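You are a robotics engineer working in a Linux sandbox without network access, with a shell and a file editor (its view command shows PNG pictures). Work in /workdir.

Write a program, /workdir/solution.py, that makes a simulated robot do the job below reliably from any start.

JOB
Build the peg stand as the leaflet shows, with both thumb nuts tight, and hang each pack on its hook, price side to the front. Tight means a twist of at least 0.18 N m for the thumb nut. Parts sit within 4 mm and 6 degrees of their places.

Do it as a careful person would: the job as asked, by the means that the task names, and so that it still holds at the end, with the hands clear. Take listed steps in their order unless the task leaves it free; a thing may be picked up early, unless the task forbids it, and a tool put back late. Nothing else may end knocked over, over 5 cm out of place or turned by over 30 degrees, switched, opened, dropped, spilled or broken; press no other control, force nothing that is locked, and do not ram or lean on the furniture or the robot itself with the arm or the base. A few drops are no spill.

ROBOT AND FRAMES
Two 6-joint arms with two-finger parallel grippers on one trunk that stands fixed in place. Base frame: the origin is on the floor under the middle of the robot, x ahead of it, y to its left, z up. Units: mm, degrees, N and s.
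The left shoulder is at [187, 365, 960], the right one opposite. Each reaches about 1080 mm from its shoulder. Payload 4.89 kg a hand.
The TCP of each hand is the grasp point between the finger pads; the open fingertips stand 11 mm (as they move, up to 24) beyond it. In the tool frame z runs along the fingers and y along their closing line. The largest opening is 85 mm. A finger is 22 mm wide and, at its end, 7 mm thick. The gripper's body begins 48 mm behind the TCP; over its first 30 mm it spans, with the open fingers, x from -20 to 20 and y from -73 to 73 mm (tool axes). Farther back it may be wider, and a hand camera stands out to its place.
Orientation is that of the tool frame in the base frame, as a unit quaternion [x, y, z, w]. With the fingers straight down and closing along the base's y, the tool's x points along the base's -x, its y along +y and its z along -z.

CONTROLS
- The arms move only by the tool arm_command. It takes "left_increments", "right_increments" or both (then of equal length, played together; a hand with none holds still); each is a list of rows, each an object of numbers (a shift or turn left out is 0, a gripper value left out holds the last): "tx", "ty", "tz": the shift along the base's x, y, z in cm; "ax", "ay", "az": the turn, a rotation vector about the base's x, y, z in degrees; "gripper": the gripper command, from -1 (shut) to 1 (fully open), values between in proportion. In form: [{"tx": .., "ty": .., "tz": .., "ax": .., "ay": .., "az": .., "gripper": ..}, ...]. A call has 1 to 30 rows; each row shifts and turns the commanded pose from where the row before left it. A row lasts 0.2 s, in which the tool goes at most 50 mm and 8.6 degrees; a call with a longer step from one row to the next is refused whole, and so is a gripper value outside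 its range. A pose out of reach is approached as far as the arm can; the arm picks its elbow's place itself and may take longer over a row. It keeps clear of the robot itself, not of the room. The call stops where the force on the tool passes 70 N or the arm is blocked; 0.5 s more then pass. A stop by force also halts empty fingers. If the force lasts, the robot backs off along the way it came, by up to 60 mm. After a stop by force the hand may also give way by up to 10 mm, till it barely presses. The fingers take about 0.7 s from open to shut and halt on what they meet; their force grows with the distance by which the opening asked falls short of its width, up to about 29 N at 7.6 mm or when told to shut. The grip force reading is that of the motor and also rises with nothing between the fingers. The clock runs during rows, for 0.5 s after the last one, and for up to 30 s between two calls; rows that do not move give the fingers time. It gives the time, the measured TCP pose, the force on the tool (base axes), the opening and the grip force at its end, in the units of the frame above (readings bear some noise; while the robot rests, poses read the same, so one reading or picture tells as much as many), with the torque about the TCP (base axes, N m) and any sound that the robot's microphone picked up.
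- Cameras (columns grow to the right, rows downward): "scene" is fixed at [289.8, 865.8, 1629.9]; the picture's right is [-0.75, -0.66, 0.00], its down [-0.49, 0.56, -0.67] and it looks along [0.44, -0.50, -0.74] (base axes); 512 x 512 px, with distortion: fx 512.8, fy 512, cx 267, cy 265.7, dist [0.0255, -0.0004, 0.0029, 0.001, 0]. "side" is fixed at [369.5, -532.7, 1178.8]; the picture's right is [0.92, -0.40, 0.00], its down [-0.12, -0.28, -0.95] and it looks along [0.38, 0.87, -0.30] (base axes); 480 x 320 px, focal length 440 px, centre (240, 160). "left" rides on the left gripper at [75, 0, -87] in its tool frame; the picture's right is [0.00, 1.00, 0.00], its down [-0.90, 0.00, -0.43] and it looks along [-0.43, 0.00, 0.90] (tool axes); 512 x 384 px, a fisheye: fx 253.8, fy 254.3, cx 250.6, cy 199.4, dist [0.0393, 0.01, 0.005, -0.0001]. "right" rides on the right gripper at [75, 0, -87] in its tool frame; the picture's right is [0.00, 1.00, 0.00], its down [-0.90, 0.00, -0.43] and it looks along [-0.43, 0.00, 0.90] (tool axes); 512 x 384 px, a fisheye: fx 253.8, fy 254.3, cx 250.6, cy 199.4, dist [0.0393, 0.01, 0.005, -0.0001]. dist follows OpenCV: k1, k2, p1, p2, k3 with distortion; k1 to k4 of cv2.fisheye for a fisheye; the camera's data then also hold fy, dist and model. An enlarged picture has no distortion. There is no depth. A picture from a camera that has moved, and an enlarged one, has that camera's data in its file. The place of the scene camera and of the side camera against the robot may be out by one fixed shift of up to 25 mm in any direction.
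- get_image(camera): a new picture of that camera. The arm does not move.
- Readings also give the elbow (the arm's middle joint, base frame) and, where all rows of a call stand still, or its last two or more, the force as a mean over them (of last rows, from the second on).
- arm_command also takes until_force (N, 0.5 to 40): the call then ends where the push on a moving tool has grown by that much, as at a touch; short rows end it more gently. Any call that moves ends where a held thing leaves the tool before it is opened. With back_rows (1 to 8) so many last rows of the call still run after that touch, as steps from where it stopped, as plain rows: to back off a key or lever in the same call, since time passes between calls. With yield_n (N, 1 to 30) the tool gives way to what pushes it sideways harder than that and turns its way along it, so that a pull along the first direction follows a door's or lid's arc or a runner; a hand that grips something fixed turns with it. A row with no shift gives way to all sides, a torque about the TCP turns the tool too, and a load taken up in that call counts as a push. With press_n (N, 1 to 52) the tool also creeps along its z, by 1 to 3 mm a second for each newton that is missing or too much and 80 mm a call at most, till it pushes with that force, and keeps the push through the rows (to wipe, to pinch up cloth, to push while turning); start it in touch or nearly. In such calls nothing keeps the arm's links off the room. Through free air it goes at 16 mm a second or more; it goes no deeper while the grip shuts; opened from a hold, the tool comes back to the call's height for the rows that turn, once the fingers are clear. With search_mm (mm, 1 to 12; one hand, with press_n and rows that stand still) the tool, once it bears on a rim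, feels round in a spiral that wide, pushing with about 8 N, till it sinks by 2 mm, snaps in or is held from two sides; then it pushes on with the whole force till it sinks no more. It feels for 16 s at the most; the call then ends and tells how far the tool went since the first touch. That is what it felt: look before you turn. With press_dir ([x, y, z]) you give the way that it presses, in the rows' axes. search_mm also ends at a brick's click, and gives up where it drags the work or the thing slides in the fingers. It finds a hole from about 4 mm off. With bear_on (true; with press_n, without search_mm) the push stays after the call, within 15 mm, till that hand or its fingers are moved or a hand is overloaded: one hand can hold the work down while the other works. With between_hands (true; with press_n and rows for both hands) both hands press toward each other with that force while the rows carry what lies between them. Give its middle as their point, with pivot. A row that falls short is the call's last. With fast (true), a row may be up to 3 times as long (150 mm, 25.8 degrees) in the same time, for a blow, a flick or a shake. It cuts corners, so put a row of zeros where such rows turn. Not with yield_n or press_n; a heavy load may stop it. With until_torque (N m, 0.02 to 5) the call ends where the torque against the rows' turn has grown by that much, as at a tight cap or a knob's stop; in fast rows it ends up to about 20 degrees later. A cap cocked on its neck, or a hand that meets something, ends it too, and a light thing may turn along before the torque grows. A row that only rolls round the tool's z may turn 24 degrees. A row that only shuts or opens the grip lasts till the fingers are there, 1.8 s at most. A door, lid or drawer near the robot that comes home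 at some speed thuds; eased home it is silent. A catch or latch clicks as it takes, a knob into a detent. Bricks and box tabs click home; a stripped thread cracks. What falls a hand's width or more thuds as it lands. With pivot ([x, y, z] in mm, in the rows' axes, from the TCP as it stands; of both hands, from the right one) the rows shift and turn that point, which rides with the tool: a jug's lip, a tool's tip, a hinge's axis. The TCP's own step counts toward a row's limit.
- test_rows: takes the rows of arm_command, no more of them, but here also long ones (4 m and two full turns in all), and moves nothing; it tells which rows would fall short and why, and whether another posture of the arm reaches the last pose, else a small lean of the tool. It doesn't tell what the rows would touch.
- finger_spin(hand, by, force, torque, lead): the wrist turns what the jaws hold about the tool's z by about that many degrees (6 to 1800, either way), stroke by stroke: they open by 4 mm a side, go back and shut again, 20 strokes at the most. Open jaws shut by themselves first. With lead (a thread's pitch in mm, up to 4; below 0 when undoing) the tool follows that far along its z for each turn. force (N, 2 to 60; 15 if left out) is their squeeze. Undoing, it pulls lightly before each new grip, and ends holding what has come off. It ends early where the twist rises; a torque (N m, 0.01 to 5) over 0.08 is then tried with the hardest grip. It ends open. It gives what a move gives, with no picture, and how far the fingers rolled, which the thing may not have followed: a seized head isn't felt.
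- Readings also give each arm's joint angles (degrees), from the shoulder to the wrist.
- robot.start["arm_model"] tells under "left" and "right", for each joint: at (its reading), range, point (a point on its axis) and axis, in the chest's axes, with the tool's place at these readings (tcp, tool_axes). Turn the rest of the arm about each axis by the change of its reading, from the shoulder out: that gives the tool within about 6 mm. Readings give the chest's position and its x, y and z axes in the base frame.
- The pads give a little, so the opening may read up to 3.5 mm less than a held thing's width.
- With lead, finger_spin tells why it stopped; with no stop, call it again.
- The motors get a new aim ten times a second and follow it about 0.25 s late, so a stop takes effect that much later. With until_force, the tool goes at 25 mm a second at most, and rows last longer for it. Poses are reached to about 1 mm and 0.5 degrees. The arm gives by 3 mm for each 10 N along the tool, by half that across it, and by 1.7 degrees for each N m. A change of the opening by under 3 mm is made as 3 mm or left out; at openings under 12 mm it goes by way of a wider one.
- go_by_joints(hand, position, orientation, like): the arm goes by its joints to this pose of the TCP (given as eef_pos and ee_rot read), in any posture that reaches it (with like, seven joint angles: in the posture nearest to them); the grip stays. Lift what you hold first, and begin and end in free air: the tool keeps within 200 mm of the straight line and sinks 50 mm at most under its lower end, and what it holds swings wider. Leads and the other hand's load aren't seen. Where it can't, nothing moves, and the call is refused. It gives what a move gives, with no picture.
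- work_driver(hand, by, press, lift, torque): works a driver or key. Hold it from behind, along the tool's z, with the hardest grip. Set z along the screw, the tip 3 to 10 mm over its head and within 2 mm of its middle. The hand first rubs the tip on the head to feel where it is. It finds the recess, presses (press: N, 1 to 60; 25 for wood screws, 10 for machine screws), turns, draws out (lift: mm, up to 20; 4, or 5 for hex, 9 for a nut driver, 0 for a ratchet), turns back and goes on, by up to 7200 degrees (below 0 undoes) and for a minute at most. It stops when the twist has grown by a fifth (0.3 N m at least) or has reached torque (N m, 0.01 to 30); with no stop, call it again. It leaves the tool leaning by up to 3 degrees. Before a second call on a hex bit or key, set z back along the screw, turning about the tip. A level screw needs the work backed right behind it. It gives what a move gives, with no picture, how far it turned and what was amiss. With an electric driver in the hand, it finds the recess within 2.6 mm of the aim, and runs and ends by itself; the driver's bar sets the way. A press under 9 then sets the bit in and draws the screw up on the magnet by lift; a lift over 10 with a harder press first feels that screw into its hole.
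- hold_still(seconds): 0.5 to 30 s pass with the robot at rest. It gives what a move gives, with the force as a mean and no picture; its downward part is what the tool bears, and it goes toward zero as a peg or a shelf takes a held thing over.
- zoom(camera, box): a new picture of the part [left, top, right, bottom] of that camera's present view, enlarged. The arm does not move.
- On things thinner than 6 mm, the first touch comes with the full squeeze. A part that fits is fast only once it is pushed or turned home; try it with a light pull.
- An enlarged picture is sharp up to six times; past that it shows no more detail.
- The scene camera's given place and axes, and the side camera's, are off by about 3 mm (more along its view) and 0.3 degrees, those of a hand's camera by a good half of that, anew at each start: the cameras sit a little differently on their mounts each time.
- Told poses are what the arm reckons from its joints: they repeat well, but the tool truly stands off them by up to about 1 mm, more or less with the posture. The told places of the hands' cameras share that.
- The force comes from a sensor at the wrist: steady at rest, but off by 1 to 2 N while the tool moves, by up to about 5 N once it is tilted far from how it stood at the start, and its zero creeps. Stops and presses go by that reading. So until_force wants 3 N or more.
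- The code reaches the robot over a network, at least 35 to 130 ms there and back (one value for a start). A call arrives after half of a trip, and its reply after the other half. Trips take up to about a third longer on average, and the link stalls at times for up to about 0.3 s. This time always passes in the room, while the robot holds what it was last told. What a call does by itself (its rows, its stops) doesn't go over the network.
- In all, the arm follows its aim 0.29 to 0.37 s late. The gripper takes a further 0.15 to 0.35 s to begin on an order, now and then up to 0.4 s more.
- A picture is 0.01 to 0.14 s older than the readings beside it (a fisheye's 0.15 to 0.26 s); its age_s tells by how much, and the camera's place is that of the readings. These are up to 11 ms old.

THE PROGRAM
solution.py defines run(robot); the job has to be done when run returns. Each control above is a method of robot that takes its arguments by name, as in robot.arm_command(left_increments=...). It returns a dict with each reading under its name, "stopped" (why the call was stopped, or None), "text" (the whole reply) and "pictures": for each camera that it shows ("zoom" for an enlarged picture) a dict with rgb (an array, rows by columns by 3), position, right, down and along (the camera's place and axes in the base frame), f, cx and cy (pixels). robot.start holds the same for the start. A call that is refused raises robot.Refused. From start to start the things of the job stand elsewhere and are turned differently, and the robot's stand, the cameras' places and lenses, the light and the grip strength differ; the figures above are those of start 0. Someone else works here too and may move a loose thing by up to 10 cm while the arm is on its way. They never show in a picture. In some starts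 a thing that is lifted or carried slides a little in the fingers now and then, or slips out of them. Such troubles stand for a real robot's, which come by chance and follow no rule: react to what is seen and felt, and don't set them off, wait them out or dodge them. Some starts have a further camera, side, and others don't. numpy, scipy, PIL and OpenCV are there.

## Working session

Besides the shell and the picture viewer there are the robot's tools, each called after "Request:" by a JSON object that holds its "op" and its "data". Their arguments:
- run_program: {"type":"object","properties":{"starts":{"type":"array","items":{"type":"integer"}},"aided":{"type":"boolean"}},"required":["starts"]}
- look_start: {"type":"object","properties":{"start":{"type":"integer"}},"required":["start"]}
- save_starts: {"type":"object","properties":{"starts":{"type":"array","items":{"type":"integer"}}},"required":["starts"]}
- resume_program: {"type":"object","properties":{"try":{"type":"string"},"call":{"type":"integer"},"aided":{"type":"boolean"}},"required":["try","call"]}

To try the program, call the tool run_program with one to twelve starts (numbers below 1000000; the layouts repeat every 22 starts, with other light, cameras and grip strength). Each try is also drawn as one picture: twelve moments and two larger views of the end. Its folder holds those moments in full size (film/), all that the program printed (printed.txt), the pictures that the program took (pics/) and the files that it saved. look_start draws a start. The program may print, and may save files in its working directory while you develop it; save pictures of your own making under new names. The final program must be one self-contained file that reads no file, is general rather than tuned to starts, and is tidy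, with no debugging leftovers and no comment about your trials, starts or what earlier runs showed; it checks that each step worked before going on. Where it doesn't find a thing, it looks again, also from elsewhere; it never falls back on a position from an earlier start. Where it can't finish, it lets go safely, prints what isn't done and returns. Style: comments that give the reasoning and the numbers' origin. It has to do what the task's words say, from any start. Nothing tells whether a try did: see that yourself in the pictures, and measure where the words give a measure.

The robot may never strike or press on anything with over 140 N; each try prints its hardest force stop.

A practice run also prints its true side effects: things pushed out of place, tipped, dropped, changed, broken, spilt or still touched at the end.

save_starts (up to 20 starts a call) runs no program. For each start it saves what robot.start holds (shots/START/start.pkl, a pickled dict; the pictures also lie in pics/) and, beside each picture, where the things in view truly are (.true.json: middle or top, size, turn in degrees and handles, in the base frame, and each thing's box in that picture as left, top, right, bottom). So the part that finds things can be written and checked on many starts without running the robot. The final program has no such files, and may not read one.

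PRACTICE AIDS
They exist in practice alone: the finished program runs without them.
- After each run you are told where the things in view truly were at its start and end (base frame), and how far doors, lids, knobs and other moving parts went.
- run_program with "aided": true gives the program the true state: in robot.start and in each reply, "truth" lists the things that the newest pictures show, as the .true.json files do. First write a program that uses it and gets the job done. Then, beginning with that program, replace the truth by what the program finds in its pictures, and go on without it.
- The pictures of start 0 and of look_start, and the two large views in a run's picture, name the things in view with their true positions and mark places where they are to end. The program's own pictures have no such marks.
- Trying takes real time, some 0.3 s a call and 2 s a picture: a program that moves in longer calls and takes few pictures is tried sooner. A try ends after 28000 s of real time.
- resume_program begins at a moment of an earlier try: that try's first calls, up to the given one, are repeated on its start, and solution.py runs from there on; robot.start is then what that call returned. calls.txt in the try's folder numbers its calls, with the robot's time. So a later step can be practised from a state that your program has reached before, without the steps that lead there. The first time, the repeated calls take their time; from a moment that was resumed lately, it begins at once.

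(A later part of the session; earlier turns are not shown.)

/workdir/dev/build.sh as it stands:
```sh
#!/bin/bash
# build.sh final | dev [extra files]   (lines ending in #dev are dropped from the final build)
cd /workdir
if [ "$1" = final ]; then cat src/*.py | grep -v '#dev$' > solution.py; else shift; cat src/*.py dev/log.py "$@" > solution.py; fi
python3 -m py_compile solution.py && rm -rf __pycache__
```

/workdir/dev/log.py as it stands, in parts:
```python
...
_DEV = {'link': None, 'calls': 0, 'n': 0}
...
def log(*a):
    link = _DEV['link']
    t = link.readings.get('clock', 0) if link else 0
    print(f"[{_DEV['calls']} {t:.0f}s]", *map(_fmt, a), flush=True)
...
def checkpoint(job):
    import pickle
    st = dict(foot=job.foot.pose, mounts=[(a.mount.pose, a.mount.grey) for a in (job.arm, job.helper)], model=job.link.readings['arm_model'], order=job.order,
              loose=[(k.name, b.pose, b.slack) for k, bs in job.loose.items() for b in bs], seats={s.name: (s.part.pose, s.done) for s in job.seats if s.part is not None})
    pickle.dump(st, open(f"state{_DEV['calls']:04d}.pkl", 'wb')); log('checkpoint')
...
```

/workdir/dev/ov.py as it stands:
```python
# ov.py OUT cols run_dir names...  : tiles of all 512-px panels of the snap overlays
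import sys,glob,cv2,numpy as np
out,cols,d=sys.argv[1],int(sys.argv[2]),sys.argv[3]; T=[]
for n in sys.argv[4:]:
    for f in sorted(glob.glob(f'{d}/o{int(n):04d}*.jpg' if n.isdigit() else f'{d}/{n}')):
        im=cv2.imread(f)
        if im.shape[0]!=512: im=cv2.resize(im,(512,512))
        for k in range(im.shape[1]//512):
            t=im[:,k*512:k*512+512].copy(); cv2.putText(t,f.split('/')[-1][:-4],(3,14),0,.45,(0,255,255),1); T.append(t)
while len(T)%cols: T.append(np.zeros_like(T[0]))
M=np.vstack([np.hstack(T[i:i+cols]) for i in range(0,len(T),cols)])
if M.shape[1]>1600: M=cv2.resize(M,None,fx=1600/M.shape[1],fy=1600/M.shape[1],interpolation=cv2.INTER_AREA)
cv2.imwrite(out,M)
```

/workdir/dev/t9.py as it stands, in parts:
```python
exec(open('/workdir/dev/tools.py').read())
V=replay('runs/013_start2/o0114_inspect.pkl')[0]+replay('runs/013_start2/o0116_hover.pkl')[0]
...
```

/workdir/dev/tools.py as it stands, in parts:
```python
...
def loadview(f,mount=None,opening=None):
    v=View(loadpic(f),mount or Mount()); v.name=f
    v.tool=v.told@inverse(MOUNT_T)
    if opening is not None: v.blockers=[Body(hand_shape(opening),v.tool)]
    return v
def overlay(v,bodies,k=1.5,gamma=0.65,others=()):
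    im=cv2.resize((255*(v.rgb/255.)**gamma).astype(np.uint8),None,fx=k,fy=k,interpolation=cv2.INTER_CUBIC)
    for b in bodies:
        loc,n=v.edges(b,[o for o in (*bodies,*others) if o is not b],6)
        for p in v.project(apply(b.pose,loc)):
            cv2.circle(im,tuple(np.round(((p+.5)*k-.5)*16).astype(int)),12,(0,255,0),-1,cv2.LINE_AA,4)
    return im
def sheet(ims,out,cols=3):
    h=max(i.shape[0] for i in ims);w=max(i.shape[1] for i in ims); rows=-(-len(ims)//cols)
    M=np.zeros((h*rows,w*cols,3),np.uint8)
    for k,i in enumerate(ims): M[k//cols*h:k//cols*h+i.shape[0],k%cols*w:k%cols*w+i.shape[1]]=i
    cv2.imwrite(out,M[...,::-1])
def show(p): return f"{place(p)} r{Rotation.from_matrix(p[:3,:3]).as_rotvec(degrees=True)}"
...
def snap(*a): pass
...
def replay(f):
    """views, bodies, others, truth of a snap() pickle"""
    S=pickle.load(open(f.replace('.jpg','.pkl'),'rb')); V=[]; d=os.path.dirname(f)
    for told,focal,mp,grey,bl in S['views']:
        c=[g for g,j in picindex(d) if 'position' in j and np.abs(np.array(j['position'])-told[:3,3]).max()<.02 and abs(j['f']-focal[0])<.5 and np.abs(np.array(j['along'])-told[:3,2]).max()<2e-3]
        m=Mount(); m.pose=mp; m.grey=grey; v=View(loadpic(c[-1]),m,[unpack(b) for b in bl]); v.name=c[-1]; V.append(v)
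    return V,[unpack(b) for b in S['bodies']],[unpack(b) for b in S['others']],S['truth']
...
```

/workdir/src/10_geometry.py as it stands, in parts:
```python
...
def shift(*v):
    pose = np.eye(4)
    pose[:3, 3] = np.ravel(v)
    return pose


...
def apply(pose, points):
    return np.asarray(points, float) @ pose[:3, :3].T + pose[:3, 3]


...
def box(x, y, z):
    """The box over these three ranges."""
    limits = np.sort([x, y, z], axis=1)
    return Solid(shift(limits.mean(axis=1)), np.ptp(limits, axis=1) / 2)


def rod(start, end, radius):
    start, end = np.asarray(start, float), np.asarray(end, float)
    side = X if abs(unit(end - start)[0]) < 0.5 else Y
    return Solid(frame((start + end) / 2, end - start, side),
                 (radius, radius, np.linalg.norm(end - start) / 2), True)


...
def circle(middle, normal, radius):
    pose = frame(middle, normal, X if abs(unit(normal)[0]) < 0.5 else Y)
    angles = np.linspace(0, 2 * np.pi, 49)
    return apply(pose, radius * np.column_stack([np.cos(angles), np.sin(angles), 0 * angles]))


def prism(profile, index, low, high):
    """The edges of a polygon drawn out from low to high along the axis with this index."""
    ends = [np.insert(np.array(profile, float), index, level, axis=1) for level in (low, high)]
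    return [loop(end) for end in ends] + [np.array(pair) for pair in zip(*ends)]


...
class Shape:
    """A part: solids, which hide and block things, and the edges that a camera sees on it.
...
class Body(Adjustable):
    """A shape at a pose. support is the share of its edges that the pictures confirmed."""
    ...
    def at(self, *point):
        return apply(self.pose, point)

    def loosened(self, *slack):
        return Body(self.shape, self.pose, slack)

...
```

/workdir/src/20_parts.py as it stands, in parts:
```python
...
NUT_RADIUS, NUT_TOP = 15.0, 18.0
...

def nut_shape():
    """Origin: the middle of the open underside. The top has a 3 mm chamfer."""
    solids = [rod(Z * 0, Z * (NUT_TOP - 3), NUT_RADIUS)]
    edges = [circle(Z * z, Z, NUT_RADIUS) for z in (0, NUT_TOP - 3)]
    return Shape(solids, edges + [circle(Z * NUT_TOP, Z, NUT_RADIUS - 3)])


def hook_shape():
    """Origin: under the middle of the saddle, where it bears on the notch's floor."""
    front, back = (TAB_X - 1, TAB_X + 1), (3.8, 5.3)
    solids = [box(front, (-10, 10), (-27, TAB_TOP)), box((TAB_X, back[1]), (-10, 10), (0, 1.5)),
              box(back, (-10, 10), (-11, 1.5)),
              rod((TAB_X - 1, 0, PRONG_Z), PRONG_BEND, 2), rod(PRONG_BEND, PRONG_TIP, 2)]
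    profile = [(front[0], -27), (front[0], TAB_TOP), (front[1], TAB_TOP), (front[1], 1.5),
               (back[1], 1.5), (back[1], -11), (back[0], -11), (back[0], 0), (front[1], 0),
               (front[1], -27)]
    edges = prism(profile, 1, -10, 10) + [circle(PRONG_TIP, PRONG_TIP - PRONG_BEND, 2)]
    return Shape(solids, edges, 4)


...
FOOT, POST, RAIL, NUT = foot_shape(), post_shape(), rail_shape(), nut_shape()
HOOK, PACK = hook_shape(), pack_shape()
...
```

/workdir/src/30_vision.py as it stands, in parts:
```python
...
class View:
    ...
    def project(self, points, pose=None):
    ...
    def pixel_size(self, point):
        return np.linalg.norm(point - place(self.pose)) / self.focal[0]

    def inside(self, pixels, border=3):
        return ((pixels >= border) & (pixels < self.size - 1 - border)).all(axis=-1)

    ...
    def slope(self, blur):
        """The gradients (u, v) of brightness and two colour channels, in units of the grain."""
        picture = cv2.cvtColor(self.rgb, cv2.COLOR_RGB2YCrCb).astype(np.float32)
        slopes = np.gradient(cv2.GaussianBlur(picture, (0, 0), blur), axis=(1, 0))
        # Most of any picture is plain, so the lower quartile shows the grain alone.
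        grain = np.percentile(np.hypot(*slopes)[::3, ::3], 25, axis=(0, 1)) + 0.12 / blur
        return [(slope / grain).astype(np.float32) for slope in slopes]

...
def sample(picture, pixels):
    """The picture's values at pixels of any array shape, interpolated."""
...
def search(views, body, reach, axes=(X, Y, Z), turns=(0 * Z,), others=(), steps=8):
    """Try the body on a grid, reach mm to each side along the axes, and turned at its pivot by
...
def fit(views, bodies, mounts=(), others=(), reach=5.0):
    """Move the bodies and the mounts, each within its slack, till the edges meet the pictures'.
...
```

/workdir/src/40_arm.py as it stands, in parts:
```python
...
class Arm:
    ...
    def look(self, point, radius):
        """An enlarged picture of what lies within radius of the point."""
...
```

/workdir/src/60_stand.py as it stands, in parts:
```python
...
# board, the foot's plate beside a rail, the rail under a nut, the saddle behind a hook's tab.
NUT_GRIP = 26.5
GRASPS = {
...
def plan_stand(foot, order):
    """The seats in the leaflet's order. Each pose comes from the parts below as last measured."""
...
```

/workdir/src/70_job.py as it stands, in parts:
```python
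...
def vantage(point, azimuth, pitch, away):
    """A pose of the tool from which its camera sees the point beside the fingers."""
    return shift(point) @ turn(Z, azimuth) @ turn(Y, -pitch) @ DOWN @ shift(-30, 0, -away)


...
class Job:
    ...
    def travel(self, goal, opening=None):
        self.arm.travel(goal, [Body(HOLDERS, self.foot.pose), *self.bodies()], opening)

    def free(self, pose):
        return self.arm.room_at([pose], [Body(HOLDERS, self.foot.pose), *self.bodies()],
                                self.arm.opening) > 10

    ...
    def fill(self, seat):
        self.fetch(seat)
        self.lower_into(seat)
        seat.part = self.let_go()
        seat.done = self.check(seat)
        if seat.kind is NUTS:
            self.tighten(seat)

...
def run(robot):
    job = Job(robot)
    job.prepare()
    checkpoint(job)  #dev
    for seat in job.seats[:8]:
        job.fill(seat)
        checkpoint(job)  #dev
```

```bash
cd /workdir && python3 - <<'E'
p='src/20_parts.py'; s=open(p).read()
a=s.index("def nut_shape"); b=s.index("def hook_shape")
s=s[:a]+'''def nut_shape():
    """Origin: the middle of the open underside. A knurled disc with a bevelled top, on a collar."""
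    solids = [rod(Z * 4.6, Z * 16, NUT_RADIUS), rod(Z * 0, Z * 4.6, 8)]
    edges = [circle(Z * z, Z, NUT_RADIUS) for z in (4.6, 16)]
    return Shape(solids, edges + [circle(Z * NUT_TOP, Z, NUT_RADIUS - 3)])


'''+s[b:]
open(p,'w').write(s)
p='src/60_stand.py'; s=open(p).read()
s=s.replace("NUT_GRIP = 26.5","NUT_GRIP = 27.5")
open(p,'w').write(s)
p='dev/log.py'; s=open(p).read()
s=s.replace("""err{body.middle - t['centre']}\"""","""err{body.at(*_MID.get(id(body.shape), body.shape.middle)) - t['centre']}\"""")
s+='''_MID = {id(POST): (0, 0, 105.5), id(NUT): (0, 0, 9)}
def restore(robot, blob, calls):
    import pickle, base64
    st = pickle.loads(base64.b64decode(blob)); _DEV['calls'] = calls
    robot.start['arm_model'] = st['model']
    job = Job(robot); _DEV['link'] = job.link
    job.foot = Body(FOOT, st['foot']); job.order = st['order']; job.seats = plan_stand(job.foot, job.order); job.surveys = 1
    for a, (p, g) in zip((job.arm, job.helper), st['mounts']): a.mount.pose, a.mount.grey = p, g
    for name, pose, slack in st['loose']:
        k = [k for k in job.loose if k.name == name][0]; job.loose[k].append(Body(k.shape, pose, slack))
    for s in job.seats:
        if s.name in st['seats']: s.part, s.done = Body(s.kind.shape, st['seats'][s.name][0]), st['seats'][s.name][1]
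    return job
'''
open(p,'w').write(s)
E
cat > dev/res.sh <<'E'
#!/bin/bash
# res.sh RUNDIR CALL < body : dev build whose run() restores the checkpoint and runs the (indented) body with `job`
cd /workdir
{ echo "def run(robot):"; echo "    job = restore(robot, '$(base64 -w0 runs/$1/state$(printf %04d $2).pkl)', $2)"; cat; } > /tmp/res.py
dev/build.sh dev /tmp/res.py
E
chmod +x dev/res.sh
dev/res.sh 013_start2 110 <<'E'
    for seat in job.seats[3:8]:
        job.fill(seat); checkpoint(job)
E
```

```text
(no output)
```

Request:
{"op": "resume_program", "data": {"try": "013_start2", "call": 110, "aided": true}}

```text
start 2: the program crashed; ended at 843 s after 408 calls; force stops 0; side effects: none; picture: runs/014_start2/film.png
truly, at the start (base frame, mm): stand post middle [710.0, 700.0, 854.0], turned -90.0 degrees; stand post middle [710.0, 610.0, 854.0], turned -90.0 degrees; notched rail middle [731.0, 362.0, 761.0], turned 92.0 degrees; display hook middle [861.0, 745.0, 781.0], turned -90.0 degrees; tea infuser pack middle [855.0, 68.0, 805.0], turned -90.0 degrees; display hook middle [861.0, 670.0, 781.0], turned -90.0 degrees; bottle stopper pack middle [855.0, -19.0, 805.0], turned -90.0 degrees; display hook middle [861.0, 595.0, 781.0], turned -90.0 degrees; oil pourer pack middle [855.0, 155.0, 805.0], turned -90.0 degrees; thumb nut middle [715.0, 130.0, 758.0], turned -90.0 degrees; thumb nut middle [710.0, 64.0, 758.0], turned 40.0 degrees; tea towel middle [773.0, -147.0, 780.0], its own corners [[745.0, -114.0, 745.0], [868.0, -192.0, 745.0], [837.0, -108.0, 745.0], [672.0, -121.0, 745.0]], 17% lying open; blue towel tub middle [790.0, -165.0, 767.0], turned -90.0 degrees
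truly, at the end (base frame, mm): stand post middle [860.0, 240.0, 860.0], turned -92.0 degrees; stand post middle [860.0, 500.0, 860.0], turned -92.0 degrees; notched rail middle [860.0, 370.0, 942.0], turned -90.0 degrees; display hook middle [861.0, 745.0, 781.0], turned -90.0 degrees; tea infuser pack middle [855.0, 68.0, 805.0], turned -90.0 degrees; display hook middle [861.0, 670.0, 781.0], turned -90.0 degrees; bottle stopper pack middle [855.0, -19.0, 805.0], turned -90.0 degrees; display hook middle [861.0, 595.0, 781.0], turned -90.0 degrees; oil pourer pack middle [855.0, 155.0, 805.0], turned -90.0 degrees; thumb nut middle [860.0, 500.0, 964.0], turned -111.0 degrees; thumb nut middle [860.0, 240.0, 964.0], turned 37.0 degrees; stand foot middle [822.0, 370.0, 769.0], turned -90.0 degrees; brown work board middle [795.0, 370.0, 764.0], turned -90.0 degrees; peg stand leaflet middle [1078.0, 421.0, 873.0], turned -89.0 degrees
2 -0.7  0.4] stopped in row 2 (left hand): the torque grew by the amount asked; the commanded pose is now the measured one
[452 730s] STOP stopped in row 2 (left hand): the torque grew by the amount asked; the commanded pose is now the measured one
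[457 735s] stroke 29.70 12.60 -0.03 -0.02 982.60 [ 0.1 -0.7  0.3] stopped in row 2 (left hand): the torque grew by the amount asked; the commanded pose is now the measured one
[466 748s] STOP stopped in row 2 (left hand): the torque grew by the amount asked; the commanded pose is now the measured one
[471 753s] stroke 29.30 3.50 -0.04 -0.01 982.60 [-0.3 -0.7  0.1] stopped in row 2 (left hand): the torque grew by the amount asked; the commanded pose is now the measured one
[480 765s] STOP stopped in row 2 (left hand): the torque grew by the amount asked; the commanded pose is now the measured one
[485 770s] stroke 29.70 6.20 -0.03 -0.01 982.70 [-0.6 -0.6  0.3] stopped in row 2 (left hand): the torque grew by the amount asked; the commanded pose is now the measured one
[494 782s] STOP stopped in row 2 (left hand): the torque grew by the amount asked; the commanded pose is now the measured one
[499 787s] stroke 29.30 5.80 -0.03 -0.01 982.80 [-0.2 -1.2  0.3] stopped in row 2 (left hand): the torque grew by the amount asked; the commanded pose is now the measured one
[502 794s] checkpoint
[514 812s] stock orange pack [853.7  66.9 805.7] s0.81 err[-1.3 -1.1  0.7];
[514 812s] stock green pack [855.4 -20.2 808.5] s0.85 err[ 0.4 -1.2  3.5];
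[514 812s] stock blue pack [855.6 154.  808.3] s0.79 err[ 0.6 -1.   3.3];
[514 812s] stock hook [860.6 668.9 785. ] s0.66 err[-0.4 -1.1  4. ]; [856.  593.1 785.7] s0.60 err[-5.  -1.9  4.7]; [861.8 740.  789.7] s0.53 err[ 0.8 -5.   8.7];
[518 843s] inspected left hook [860.6 594.8 782.5] s0.48 err[-0.4 -0.2  1.5]
Traceback (most recent call last):
  File "solution.py", line 1579, in run
    job.fill(seat); checkpoint(job)
    ~~~~~~~~^^^^^^
  File "solution.py", line 1454, in fill
    self.fetch(seat)
    ~~~~~~~~~~^^^^^^
  File "solution.py", line 1389, in fetch
    grasp = self.choose_grasp(body, seat)
  File "solution.py", line 1375, in choose_grasp
    raise Trouble(f"there is no room to take the {seat.kind.name}")
<run_path>.Trouble: there is no room to take the hook
```

```bash
cd /workdir && grep -v STOP runs/014_start2/printed.txt | cut -c1-118 | head -48; python3 dev/ov.py v/a.png 3 runs/014_start2 122 124 'o01[23]*check*jpg' 518
```

```text
[115 228s] inspected left thumb nut [714.8 129.5 757.6] s0.60 err[-0.2 -0.5  0.6]
[117 232s] hover True [714.8 129.5 757.7] s0.55 err[-0.2 -0.5  0.7]
[120 239s] gripped 29.90
[123 245s] in hand [-0.2 -0.  -0.3  0.  -0.4 -0. ] [ 861.1  498.9 1003.7] s0.55 err[ 0.1 -0.1  0.7]
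[125 247s] in hand [ 0.3 -0.2  0.1  0.1 -0.1  0. ] [860.3 499.5 978.6] s0.63 err[ 0.3 -0.5  0.6]
[127 251s] peck [0. 0.] True 1.27 [-0.9 -0.3  1.2]
[133 261s] check left thumb nut True [-0.3 -0.2  1.   0.1 -0.1 -0.1] [859.9 499.2 970.7] s0.63 err[-0.1 -0.8  0.7]
[136 272s] j6 165.00
[148 288s] stroke 29.90 329.60 -0.02 0.01 989.90 [-1.  -0.3  0.4] None
[162 308s] stroke 29.70 329.90 0.01 -0.01 988.60 [-0.6 -0.3  1. ] None
[176 329s] stroke 29.70 329.60 0.01 -0.01 987.00 [-1.2 -0.2  0.1] None
[190 350s] stroke 29.90 329.80 0.03 -0.02 985.50 [-0.7 -0.2  0.4] None
[204 370s] stroke 29.70 330.20 0.03 -0.01 984.30 [-0.9  0.   3.2] None
[218 390s] stroke 29.70 330.10 0.04 -0.01 983.00 [-0.3 -0.3  3. ] None
[232 410s] stroke 29.90 181.60 -0.03 -0.02 982.30 [-1.   0.   0.8] stopped in row 9 (left hand): the torque grew by th
[246 428s] stroke 29.90 4.80 -0.04 -0.01 982.70 [-0.3 -0.2  0.5] stopped in row 2 (left hand): the torque grew by the 
[260 445s] stroke 29.90 6.50 -0.09 -0.01 983.00 [-0.8 -0.1  0.5] stopped in row 2 (left hand): the torque grew by the 
[274 463s] stroke 29.70 4.40 -0.09 -0.01 983.00 [-0.4 -0.2 -0.2] stopped in row 2 (left hand): the torque grew by the 
[288 480s] stroke 29.70 3.90 -0.09 -0.01 983.20 [-0.7 -0.5  0.5] stopped in row 2 (left hand): the torque grew by the 
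[302 497s] stroke 29.70 4.30 -0.08 -0.01 983.40 [-0.5 -0.4  0.3] stopped in row 2 (left hand): the torque grew by the 
[305 505s] checkpoint
[309 514s] inspected right thumb nut [710.   63.3 757.4] s0.64 err[-0.  -0.7  0.4]
[311 517s] hover True [709.9  63.3 757.4] s0.59 err[-0.1 -0.7  0.4]
[314 525s] gripped 29.70
[317 531s] in hand [-0.2 -0.  -0.4  0.  -0.5  0. ] [ 860.1  239.2 1003.8] s0.62 err[ 0.1 -0.8  0.8]
[319 533s] in hand [-0.1 -0.  -0.4  0.  -0.1  0. ] [860.1 239.3 978.3] s0.65 err[ 0.1 -0.7  1.3]
[321 536s] peck [0. 0.] True 2.02 [ 0.1 -1.2  1.3]
[323 540s] peck [0.9 0. ] True 2.02 [-0.2 -0.7  1.1]
[325 543s] peck [0.5 0.8] True 1.92 [-0.4 -0.9  1.5]
[331 553s] check right thumb nut True [-0.1  0.7  1.1  0.  -0.3 -0.1] [859.8 240.1 970.8] s0.62 err[-0.3 -0.9  0.8]
[333 564s] j6 164.70
[345 579s] stroke 29.30 329.70 0.02 -0.00 990.40 [ 0.1 -0.7  3.1] None
[359 599s] stroke 29.90 329.70 0.02 -0.01 988.40 [-0.5 -0.5  0.3] None
[373 620s] stroke 29.70 330.40 0.02 -0.02 987.70 [-0.3 -0.6  2.7] None
[387 641s] stroke 29.30 330.00 0.02 -0.02 986.00 [-0.2 -0.2  0.1] None
[401 661s] stroke 29.90 329.80 0.01 -0.01 984.70 [-0.3 -0.7  0.3] None
[415 682s] stroke 29.70 329.60 0.01 -0.01 983.30 [-0.4 -1.3  0.3] None
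[429 701s] stroke 29.30 190.40 -0.02 -0.02 982.60 [ 0.  -1.7  0. ] stopped in row 10 (left hand): the torque grew by t
[443 718s] stroke 29.30 3.70 -0.04 -0.02 982.50 [-0.2 -0.7  0.4] stopped in row 2 (left hand): the torque grew by the 
[457 735s] stroke 29.70 12.60 -0.03 -0.02 982.60 [ 0.1 -0.7  0.3] stopped in row 2 (left hand): the torque grew by the
[471 753s] stroke 29.30 3.50 -0.04 -0.01 982.60 [-0.3 -0.7  0.1] stopped in row 2 (left hand): the torque grew by the 
[485 770s] stroke 29.70 6.20 -0.03 -0.01 982.70 [-0.6 -0.6  0.3] stopped in row 2 (left hand): the torque grew by the 
[499 787s] stroke 29.30 5.80 -0.03 -0.01 982.80 [-0.2 -1.2  0.3] stopped in row 2 (left hand): the torque grew by the 
[502 794s] checkpoint
[514 812s] stock orange pack [853.7  66.9 805.7] s0.81 err[-1.3 -1.1  0.7];
[514 812s] stock green pack [855.4 -20.2 808.5] s0.85 err[ 0.4 -1.2  3.5];
[514 812s] stock blue pack [855.6 154.  808.3] s0.79 err[ 0.6 -1.   3.3];
[514 812s] stock hook [860.6 668.9 785. ] s0.66 err[-0.4 -1.1  4. ]; [856.  593.1 785.7] s0.60 err[-5.  -1.9  4.7]; [8
```

View /workdir/v/a.png

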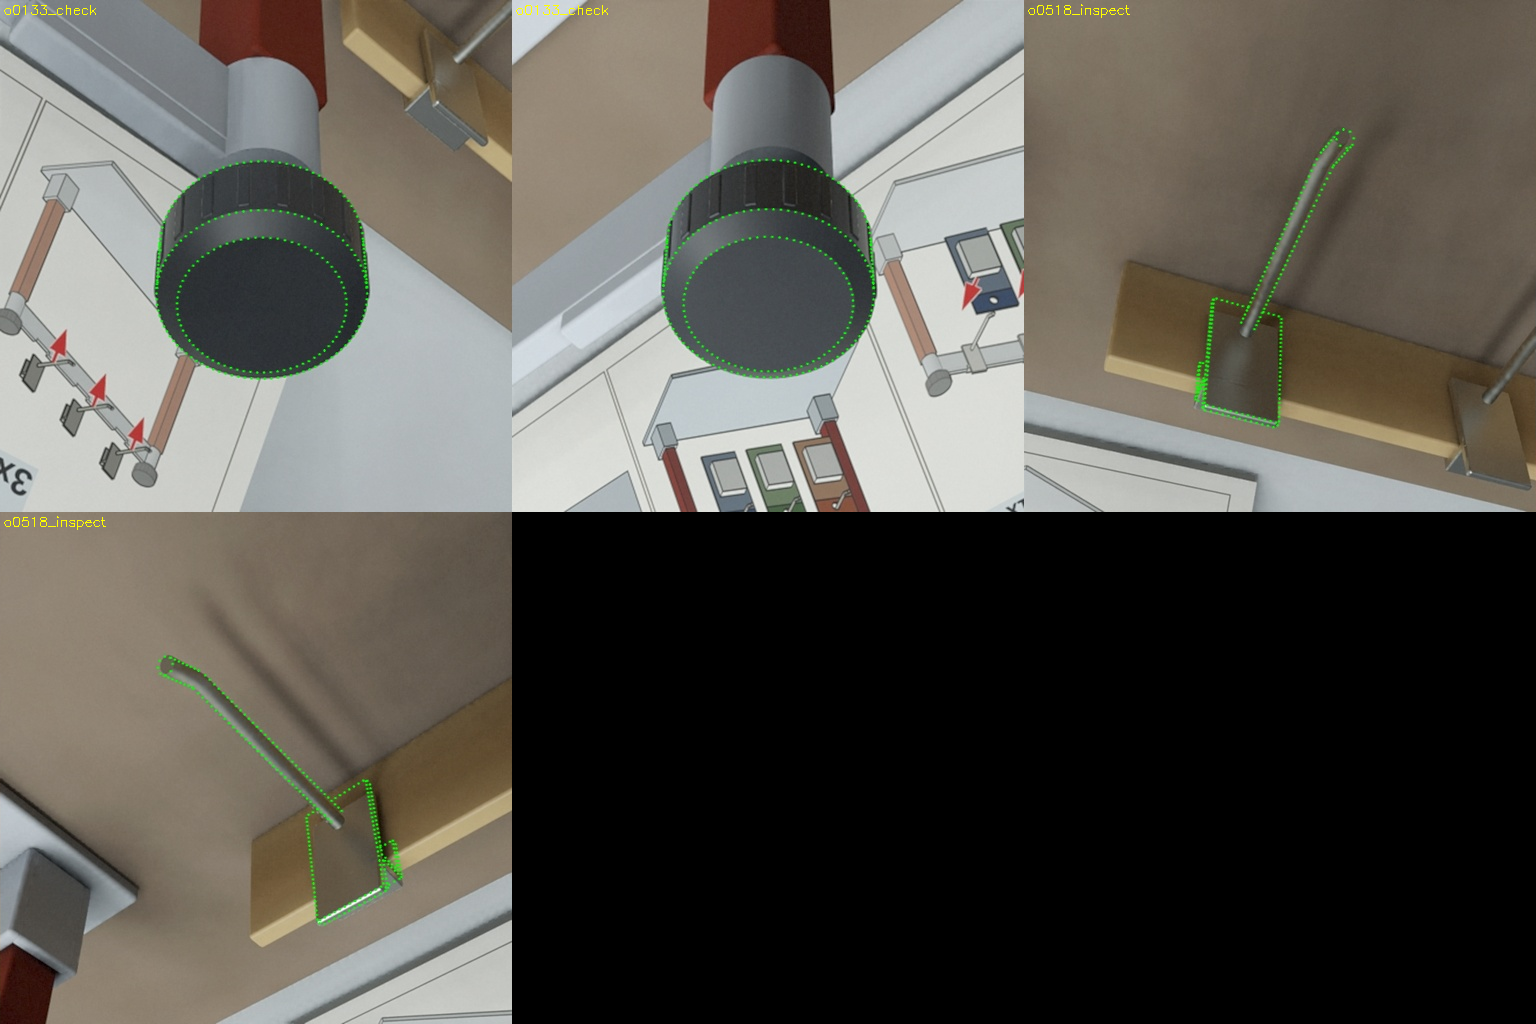

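```bash
cd /workdir && dev/res.sh 014_start2 502 <<'E'
    arm = job.arm
    hook = Body(HOOK, shift(895, 595, 789)); V = []
    for az, pitch, away in ((0, 60, 90), (-35, 55, 90), (-70, 45, 90), (-100, 45, 90), (-90, 10, 90), (-140, 20, 90), (90, 10, 70), (0, 0, 70), (170, 0, 70)):
        pose = vantage(hook.at(-15, 0, -5), az, pitch, away)
        if job.free(pose):
            job.travel(pose); V.append(arm.look(hook.at(-22, 0, -8), 55))
        else: log('skip', az)
    snap('hook', V, [hook])
    pack = Body(PACK, shift(855, 68, 849)); V = []
    for az, pitch, away in ((0, 60, 120), (35, 50, 120), (-20, 40, 120), (0, 10, 120), (80, 10, 120), (170, 0, 120), (90, -12, 100)):
        pose = vantage(pack.middle, az, pitch, away)
        if job.free(pose):
            job.travel(pose); V.append(arm.look(pack.middle, 68))
        else: log('skip', az)
    snap('pack', V, [pack])
E
```

```text
(no output)
```

Request:
{"op": "resume_program", "data": {"try": "014_start2", "call": 502, "aided": true}}

```text
start 2: the program ran to its end; ended at 845 s after 26 calls; force stops 0; side effects: none; picture: runs/015_start2/film.png
truly, at the start (base frame, mm): stand post middle [710.0, 700.0, 854.0], turned -90.0 degrees; stand post middle [710.0, 610.0, 854.0], turned -90.0 degrees; notched rail middle [731.0, 362.0, 761.0], turned 92.0 degrees; display hook middle [861.0, 745.0, 781.0], turned -90.0 degrees; tea infuser pack middle [855.0, 68.0, 805.0], turned -90.0 degrees; display hook middle [861.0, 670.0, 781.0], turned -90.0 degrees; bottle stopper pack middle [855.0, -19.0, 805.0], turned -90.0 degrees; display hook middle [861.0, 595.0, 781.0], turned -90.0 degrees; oil pourer pack middle [855.0, 155.0, 805.0], turned -90.0 degrees; thumb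 nut middle [715.0, 130.0, 758.0], turned -90.0 degrees; thumb nut middle [710.0, 64.0, 758.0], turned 40.0 degrees; tea towel middle [773.0, -147.0, 780.0], its own corners [[745.0, -114.0, 745.0], [868.0, -192.0, 745.0], [837.0, -108.0, 745.0], [672.0, -121.0, 745.0]], 17% lying open; blue towel tub middle [790.0, -165.0, 767.0], turned -90.0 degrees
truly, at the end (base frame, mm): stand post middle [860.0, 240.0, 860.0], turned -92.0 degrees; stand post middle [860.0, 500.0, 860.0], turned -92.0 degrees; notched rail middle [860.0, 370.0, 942.0], turned -90.0 degrees; display hook middle [861.0, 745.0, 781.0], turned -90.0 degrees; tea infuser pack middle [855.0, 68.0, 805.0], turned -90.0 degrees; display hook middle [861.0, 670.0, 781.0], turned -90.0 degrees; bottle stopper pack middle [855.0, -19.0, 805.0], turned -90.0 degrees; display hook middle [861.0, 595.0, 781.0], turned -90.0 degrees; oil pourer pack middle [855.0, 155.0, 805.0], turned -90.0 degrees; thumb nut middle [860.0, 500.0, 964.0], turned -111.0 degrees; thumb nut middle [860.0, 240.0, 964.0], turned 37.0 degrees; stand foot middle [822.0, 370.0, 769.0], turned -90.0 degrees; tea towel middle [773.0, -147.0, 780.0], its own corners [[745.0, -114.0, 745.0], [868.0, -192.0, 745.0], [837.0, -108.0, 745.0], [672.0, -121.0, 745.0]], 17% lying open; brown work board middle [795.0, 370.0, 764.0], turned -90.0 degrees; blue towel tub middle [790.0, -165.0, 767.0], turned -90.0 degrees; peg stand leaflet middle [1078.0, 421.0, 873.0], turned -89.0 degrees
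[510 808s] skip -100
[512 811s] skip -140
[512 811s] skip 90
[526 842s] skip 170
```

```bash
cd /workdir && cat > dev/t10.py <<'E'
exec(open('/workdir/dev/tools.py').read())
f=glob.glob('runs/015_start2/o*hook.pkl')[0]
V,B,_,T=replay(f); h=B[0].loosened(2,2,2,.3,1,1)
search(V,h,3); h.guess=h.pose; fit(V,[h],reach=10); fit(V,[h],reach=5); print(show(h.pose),h.support)
sheet([overlay(v,[h],1.04,.55) for v in V],'v/a.png')
f=glob.glob('runs/015_start2/o*pack.pkl')[0]
V,B,_,T=replay(f); h=B[0].loosened(2,2,2,1,3,2)
search(V,h,3); h.guess=h.pose; fit(V,[h],reach=10); fit(V,[h],reach=5); print(show(h.pose),h.support)
sheet([overlay(v,[h],1.04,.55) for v in V],'v/b.png')
E
python3 dev/t10.py
```

```text
[895.1  594.69 790.66] r[ 0.01 -0.1   0.11] 0.5430712894028236
[855.03  67.58 849.5 ] r[-0.03  0.01 -0.  ] 0.7159441075625677
```

View /workdir/v/a.png

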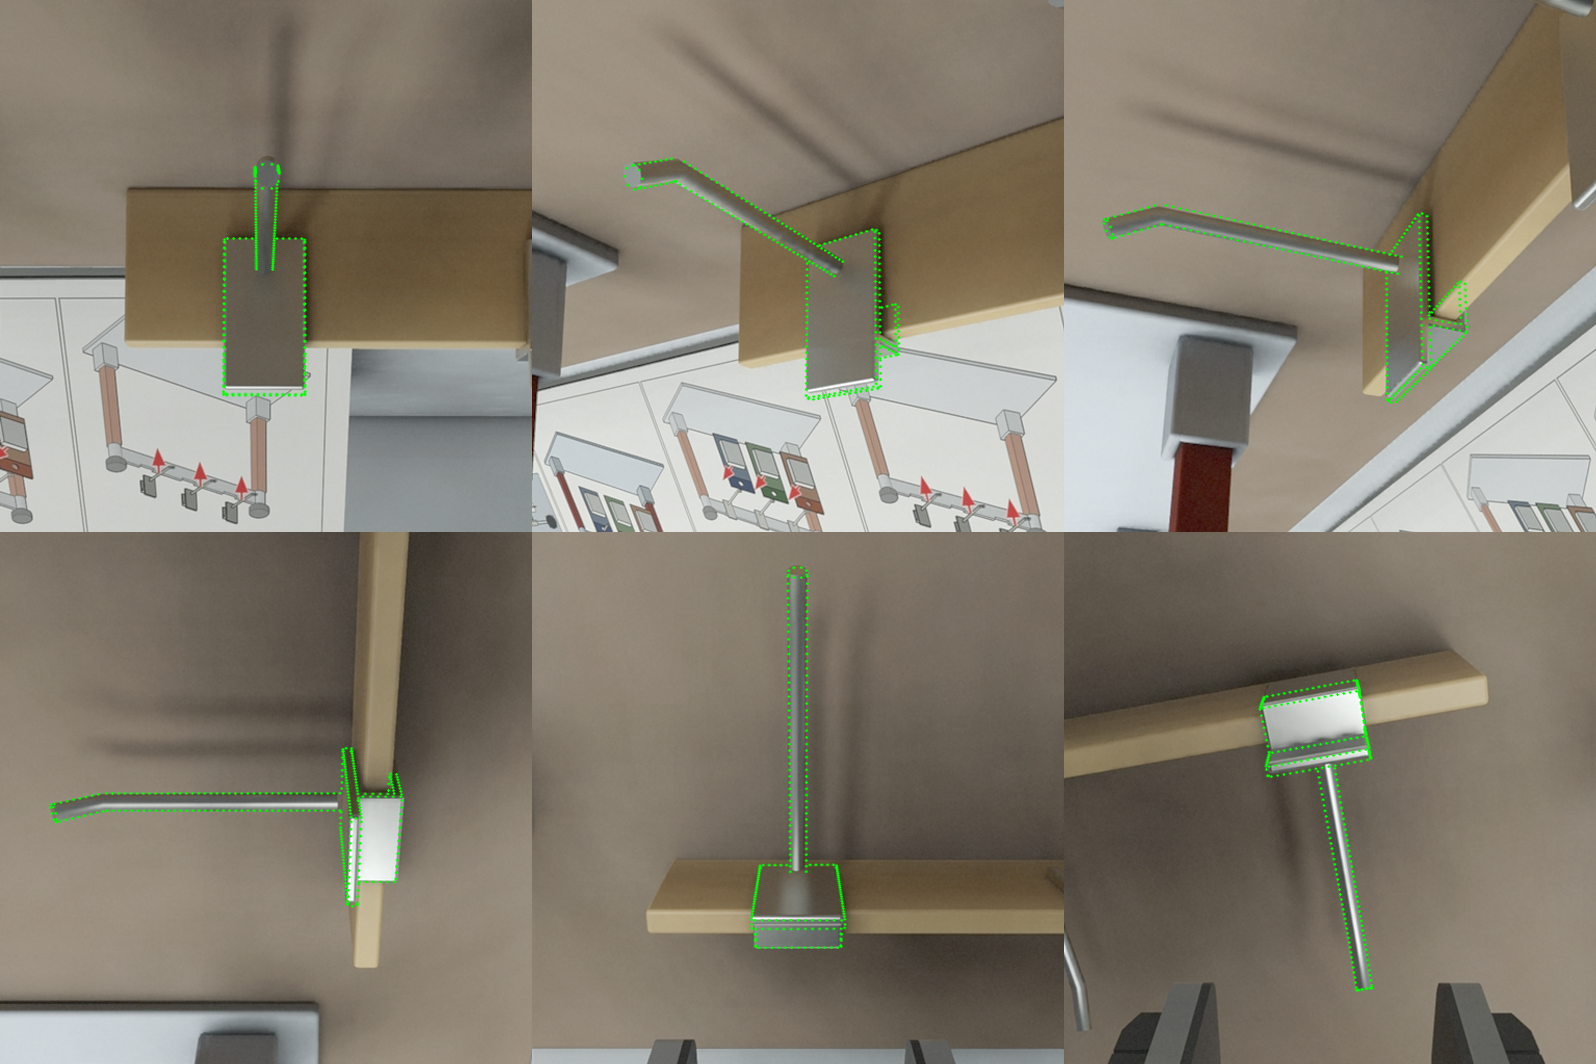

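View /workdir/v/b.png

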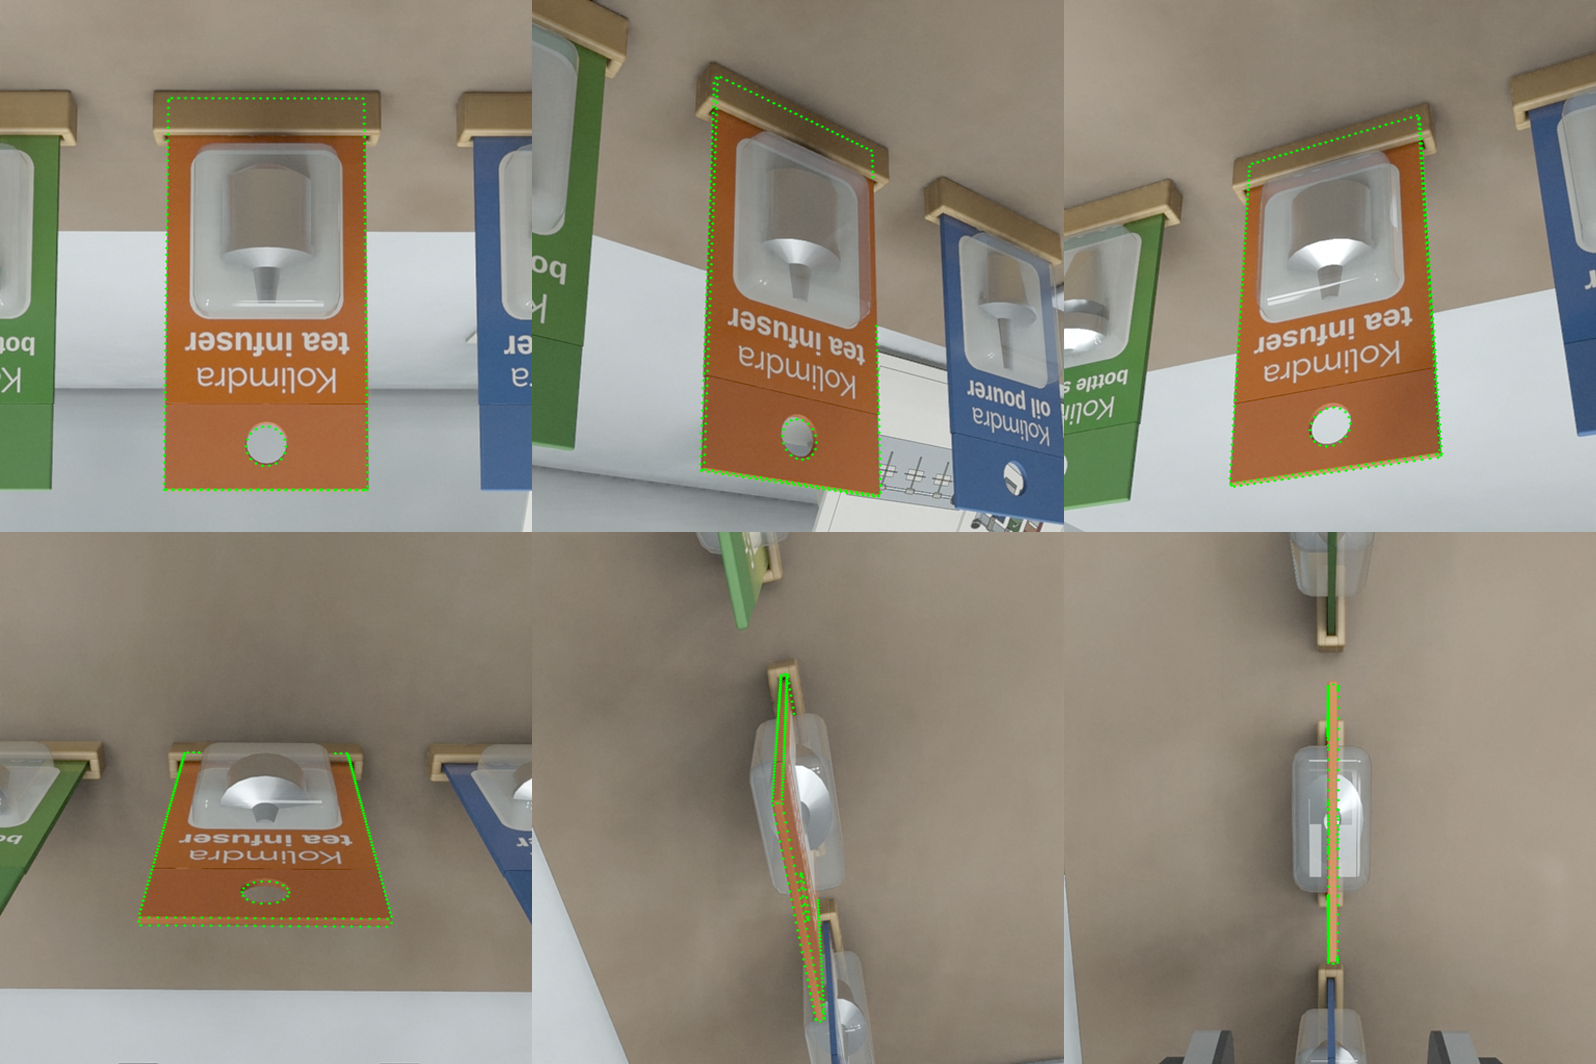

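```bash
cd /workdir && cat > dev/t10.py <<'E'
exec(open('/workdir/dev/tools.py').read())
f=glob.glob('runs/015_start2/o*hook.pkl')[0]
V,B,_,T=replay(f); V+=replay('runs/014_start2/o0518_inspect.pkl')[0]
P=dict(top=10.5,bot=-27,f0=-5.8,f1=-3.8,sad=1.5,b1=5.3,lip=-11,pz=-19,bx=-62,tx=-72.2,tz=-12.7,r=2,w=10)
def mk(P):
    g=type('o',(),P); front,back=(g.f0,g.f1),(g.b1-1.5,g.b1); bend=np.array([g.bx,0,g.pz]); tip=np.array([g.tx,0,g.tz]); W=(-g.w,g.w)
    solids=[box(front,W,(g.bot,g.top)),box((g.f0+1,back[1]),W,(0,g.sad)),box(back,W,(g.lip,g.sad)),rod((g.f0,0,g.pz),bend,g.r),rod(bend,tip,g.r)]
    prof=[(front[0],g.bot),(front[0],g.top),(front[1],g.top),(front[1],g.sad),(back[1],g.sad),(back[1],g.lip),(back[0],g.lip),(back[0],0),(front[1],0),(front[1],g.bot)]
    return Shape(solids,prism(prof,1,*W)+[circle(tip,tip-bend,g.r)],4)
pose=shift(895.1,594.69,790.4)
def sc(P):
    b=Body(mk(P),pose); s=[]
    for v in V:
        l,n=v.edges(b,[],3); p=v.project(apply(pose,l)); su,sv=(sample(x,p) for x in v.slope(1.0)); g=np.linalg.norm(su*n[:,:1]+sv*n[:,1:],axis=1); s.append(g/(g+12))
    return np.concatenate(s).mean()
for it in range(2):
    for k in P:
        ds=np.arange(-1.5,1.51,.25)*(2 if k in('lip','bx') else .4 if k in 'rw' else 1)/(1+it); S=[sc({**P,k:P[k]+d}) for d in ds]; P[k]=round(float(P[k]+ds[np.argmax(S)]),2)
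    print(P,max(S))
E
python3 dev/t10.py; ls runs/003_start1/pics runs/010_start1/pics | tr '\n' ' ' | sed 's/[0-9a-z_]*\.json//g'
```

```text
{'top': 10.25, 'bot': -26.25, 'f0': -5.55, 'f1': -4.3, 'sad': 1.75, 'b1': 5.55, 'lip': -9.5, 'pz': -18.75, 'bx': -62.0, 'tx': -72.45, 'tz': -12.7, 'r': 1.9, 'w': 9.9} 0.5544998746001971
{'top': 10.0, 'bot': -26.5, 'f0': -5.55, 'f1': -4.3, 'sad': 1.75, 'b1': 5.42, 'lip': -9.25, 'pz': -18.75, 'bx': -61.5, 'tx': -72.45, 'tz': -12.7, 'r': 1.9, 'w': 9.9} 0.5591846136982526
runs/003_start1/pics:  000_left.png  000_right.png  000_scene.png  000_side.png  001_zoom.png  002_zoom.png  003_zoom.png  004_zoom.png  006_right.png  007_zoom.png  runs/010_start1/pics:  000_left.png  000_right.png  000_scene.png  000_side.png  002_left.png  003_zoom.png  004_zoom.png  005_zoom.png  008_zoom.png  010_zoom.png  013_zoom.png  015_zoom.png  018_zoom.png  020_zoom.png  023_zoom.png  025_zoom.png  028_zoom.png  030_zoom.png  033_zoom.png  035_zoom.png  037_zoom.png  041_zoom.png  043_zoom.png  045_zoom.png  048_zoom.png  050_left.png  051_zoom.png 
```

```bash
cd /workdir && python3 - <<'E'
exec(open('/workdir/dev/tools.py').read())
ims=[]
for s,c in ((1,(899,-22,760)),(1,(897,162,763)),(6,(935,71,760))):
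    fs=sorted(glob.glob(f'runs/0*_start{s}/pics/*_zoom.png')); best=None
    for f in fs:
        v=loadview(f); p=v.project(np.array(c,float))
        if v.inside(p,60) and (best is None or v.pixel_size(np.array(c))<best[0]): best=(v.pixel_size(np.array(c)),v,p,f)
    ps,v,p,f=best; print(f,ps); r=80/ps
    M=np.array([[256/r,0,256-p[0]*256/r],[0,256/r,256-p[1]*256/r]]); ims.append((255*(cv2.warpAffine(v.rgb,M,(512,512),flags=cv2.INTER_CUBIC)/255.)**.6).astype(np.uint8)[::-1,::-1])
sheet(ims,'v/a.png')
E
```

```text
runs/003_start1/pics/001_zoom.png 0.5924355322081187
runs/003_start1/pics/001_zoom.png 0.5264314954251635
runs/003_start6/pics/001_zoom.png 0.43109189685498217
```

View /workdir/v/a.png

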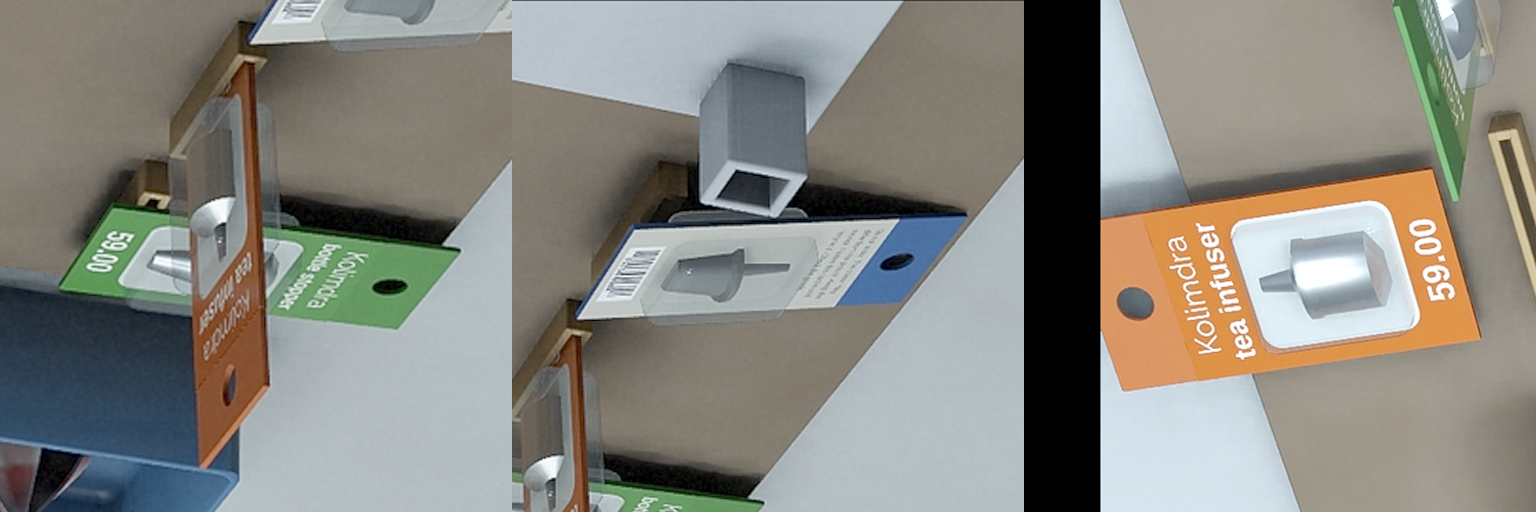

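```bash
cd /workdir && ls runs/015_start2/film | tr '\n' ' '; python3 -c "
import cv2
im=cv2.imread('runs/015_start2/film.png'); print(im.shape); cv2.imwrite('v/a.png',im[-int(im.shape[1]*0.5):])"
```

```text
00_220s.png 01_247s.png 02_293s.png 03_327s.png 04_365s.png 05_406s.png 06_477s.png 07_531s.png 08_591s.png 09_656s.png 10_768s.png 11_845s.png (1000, 1280, 3)
```

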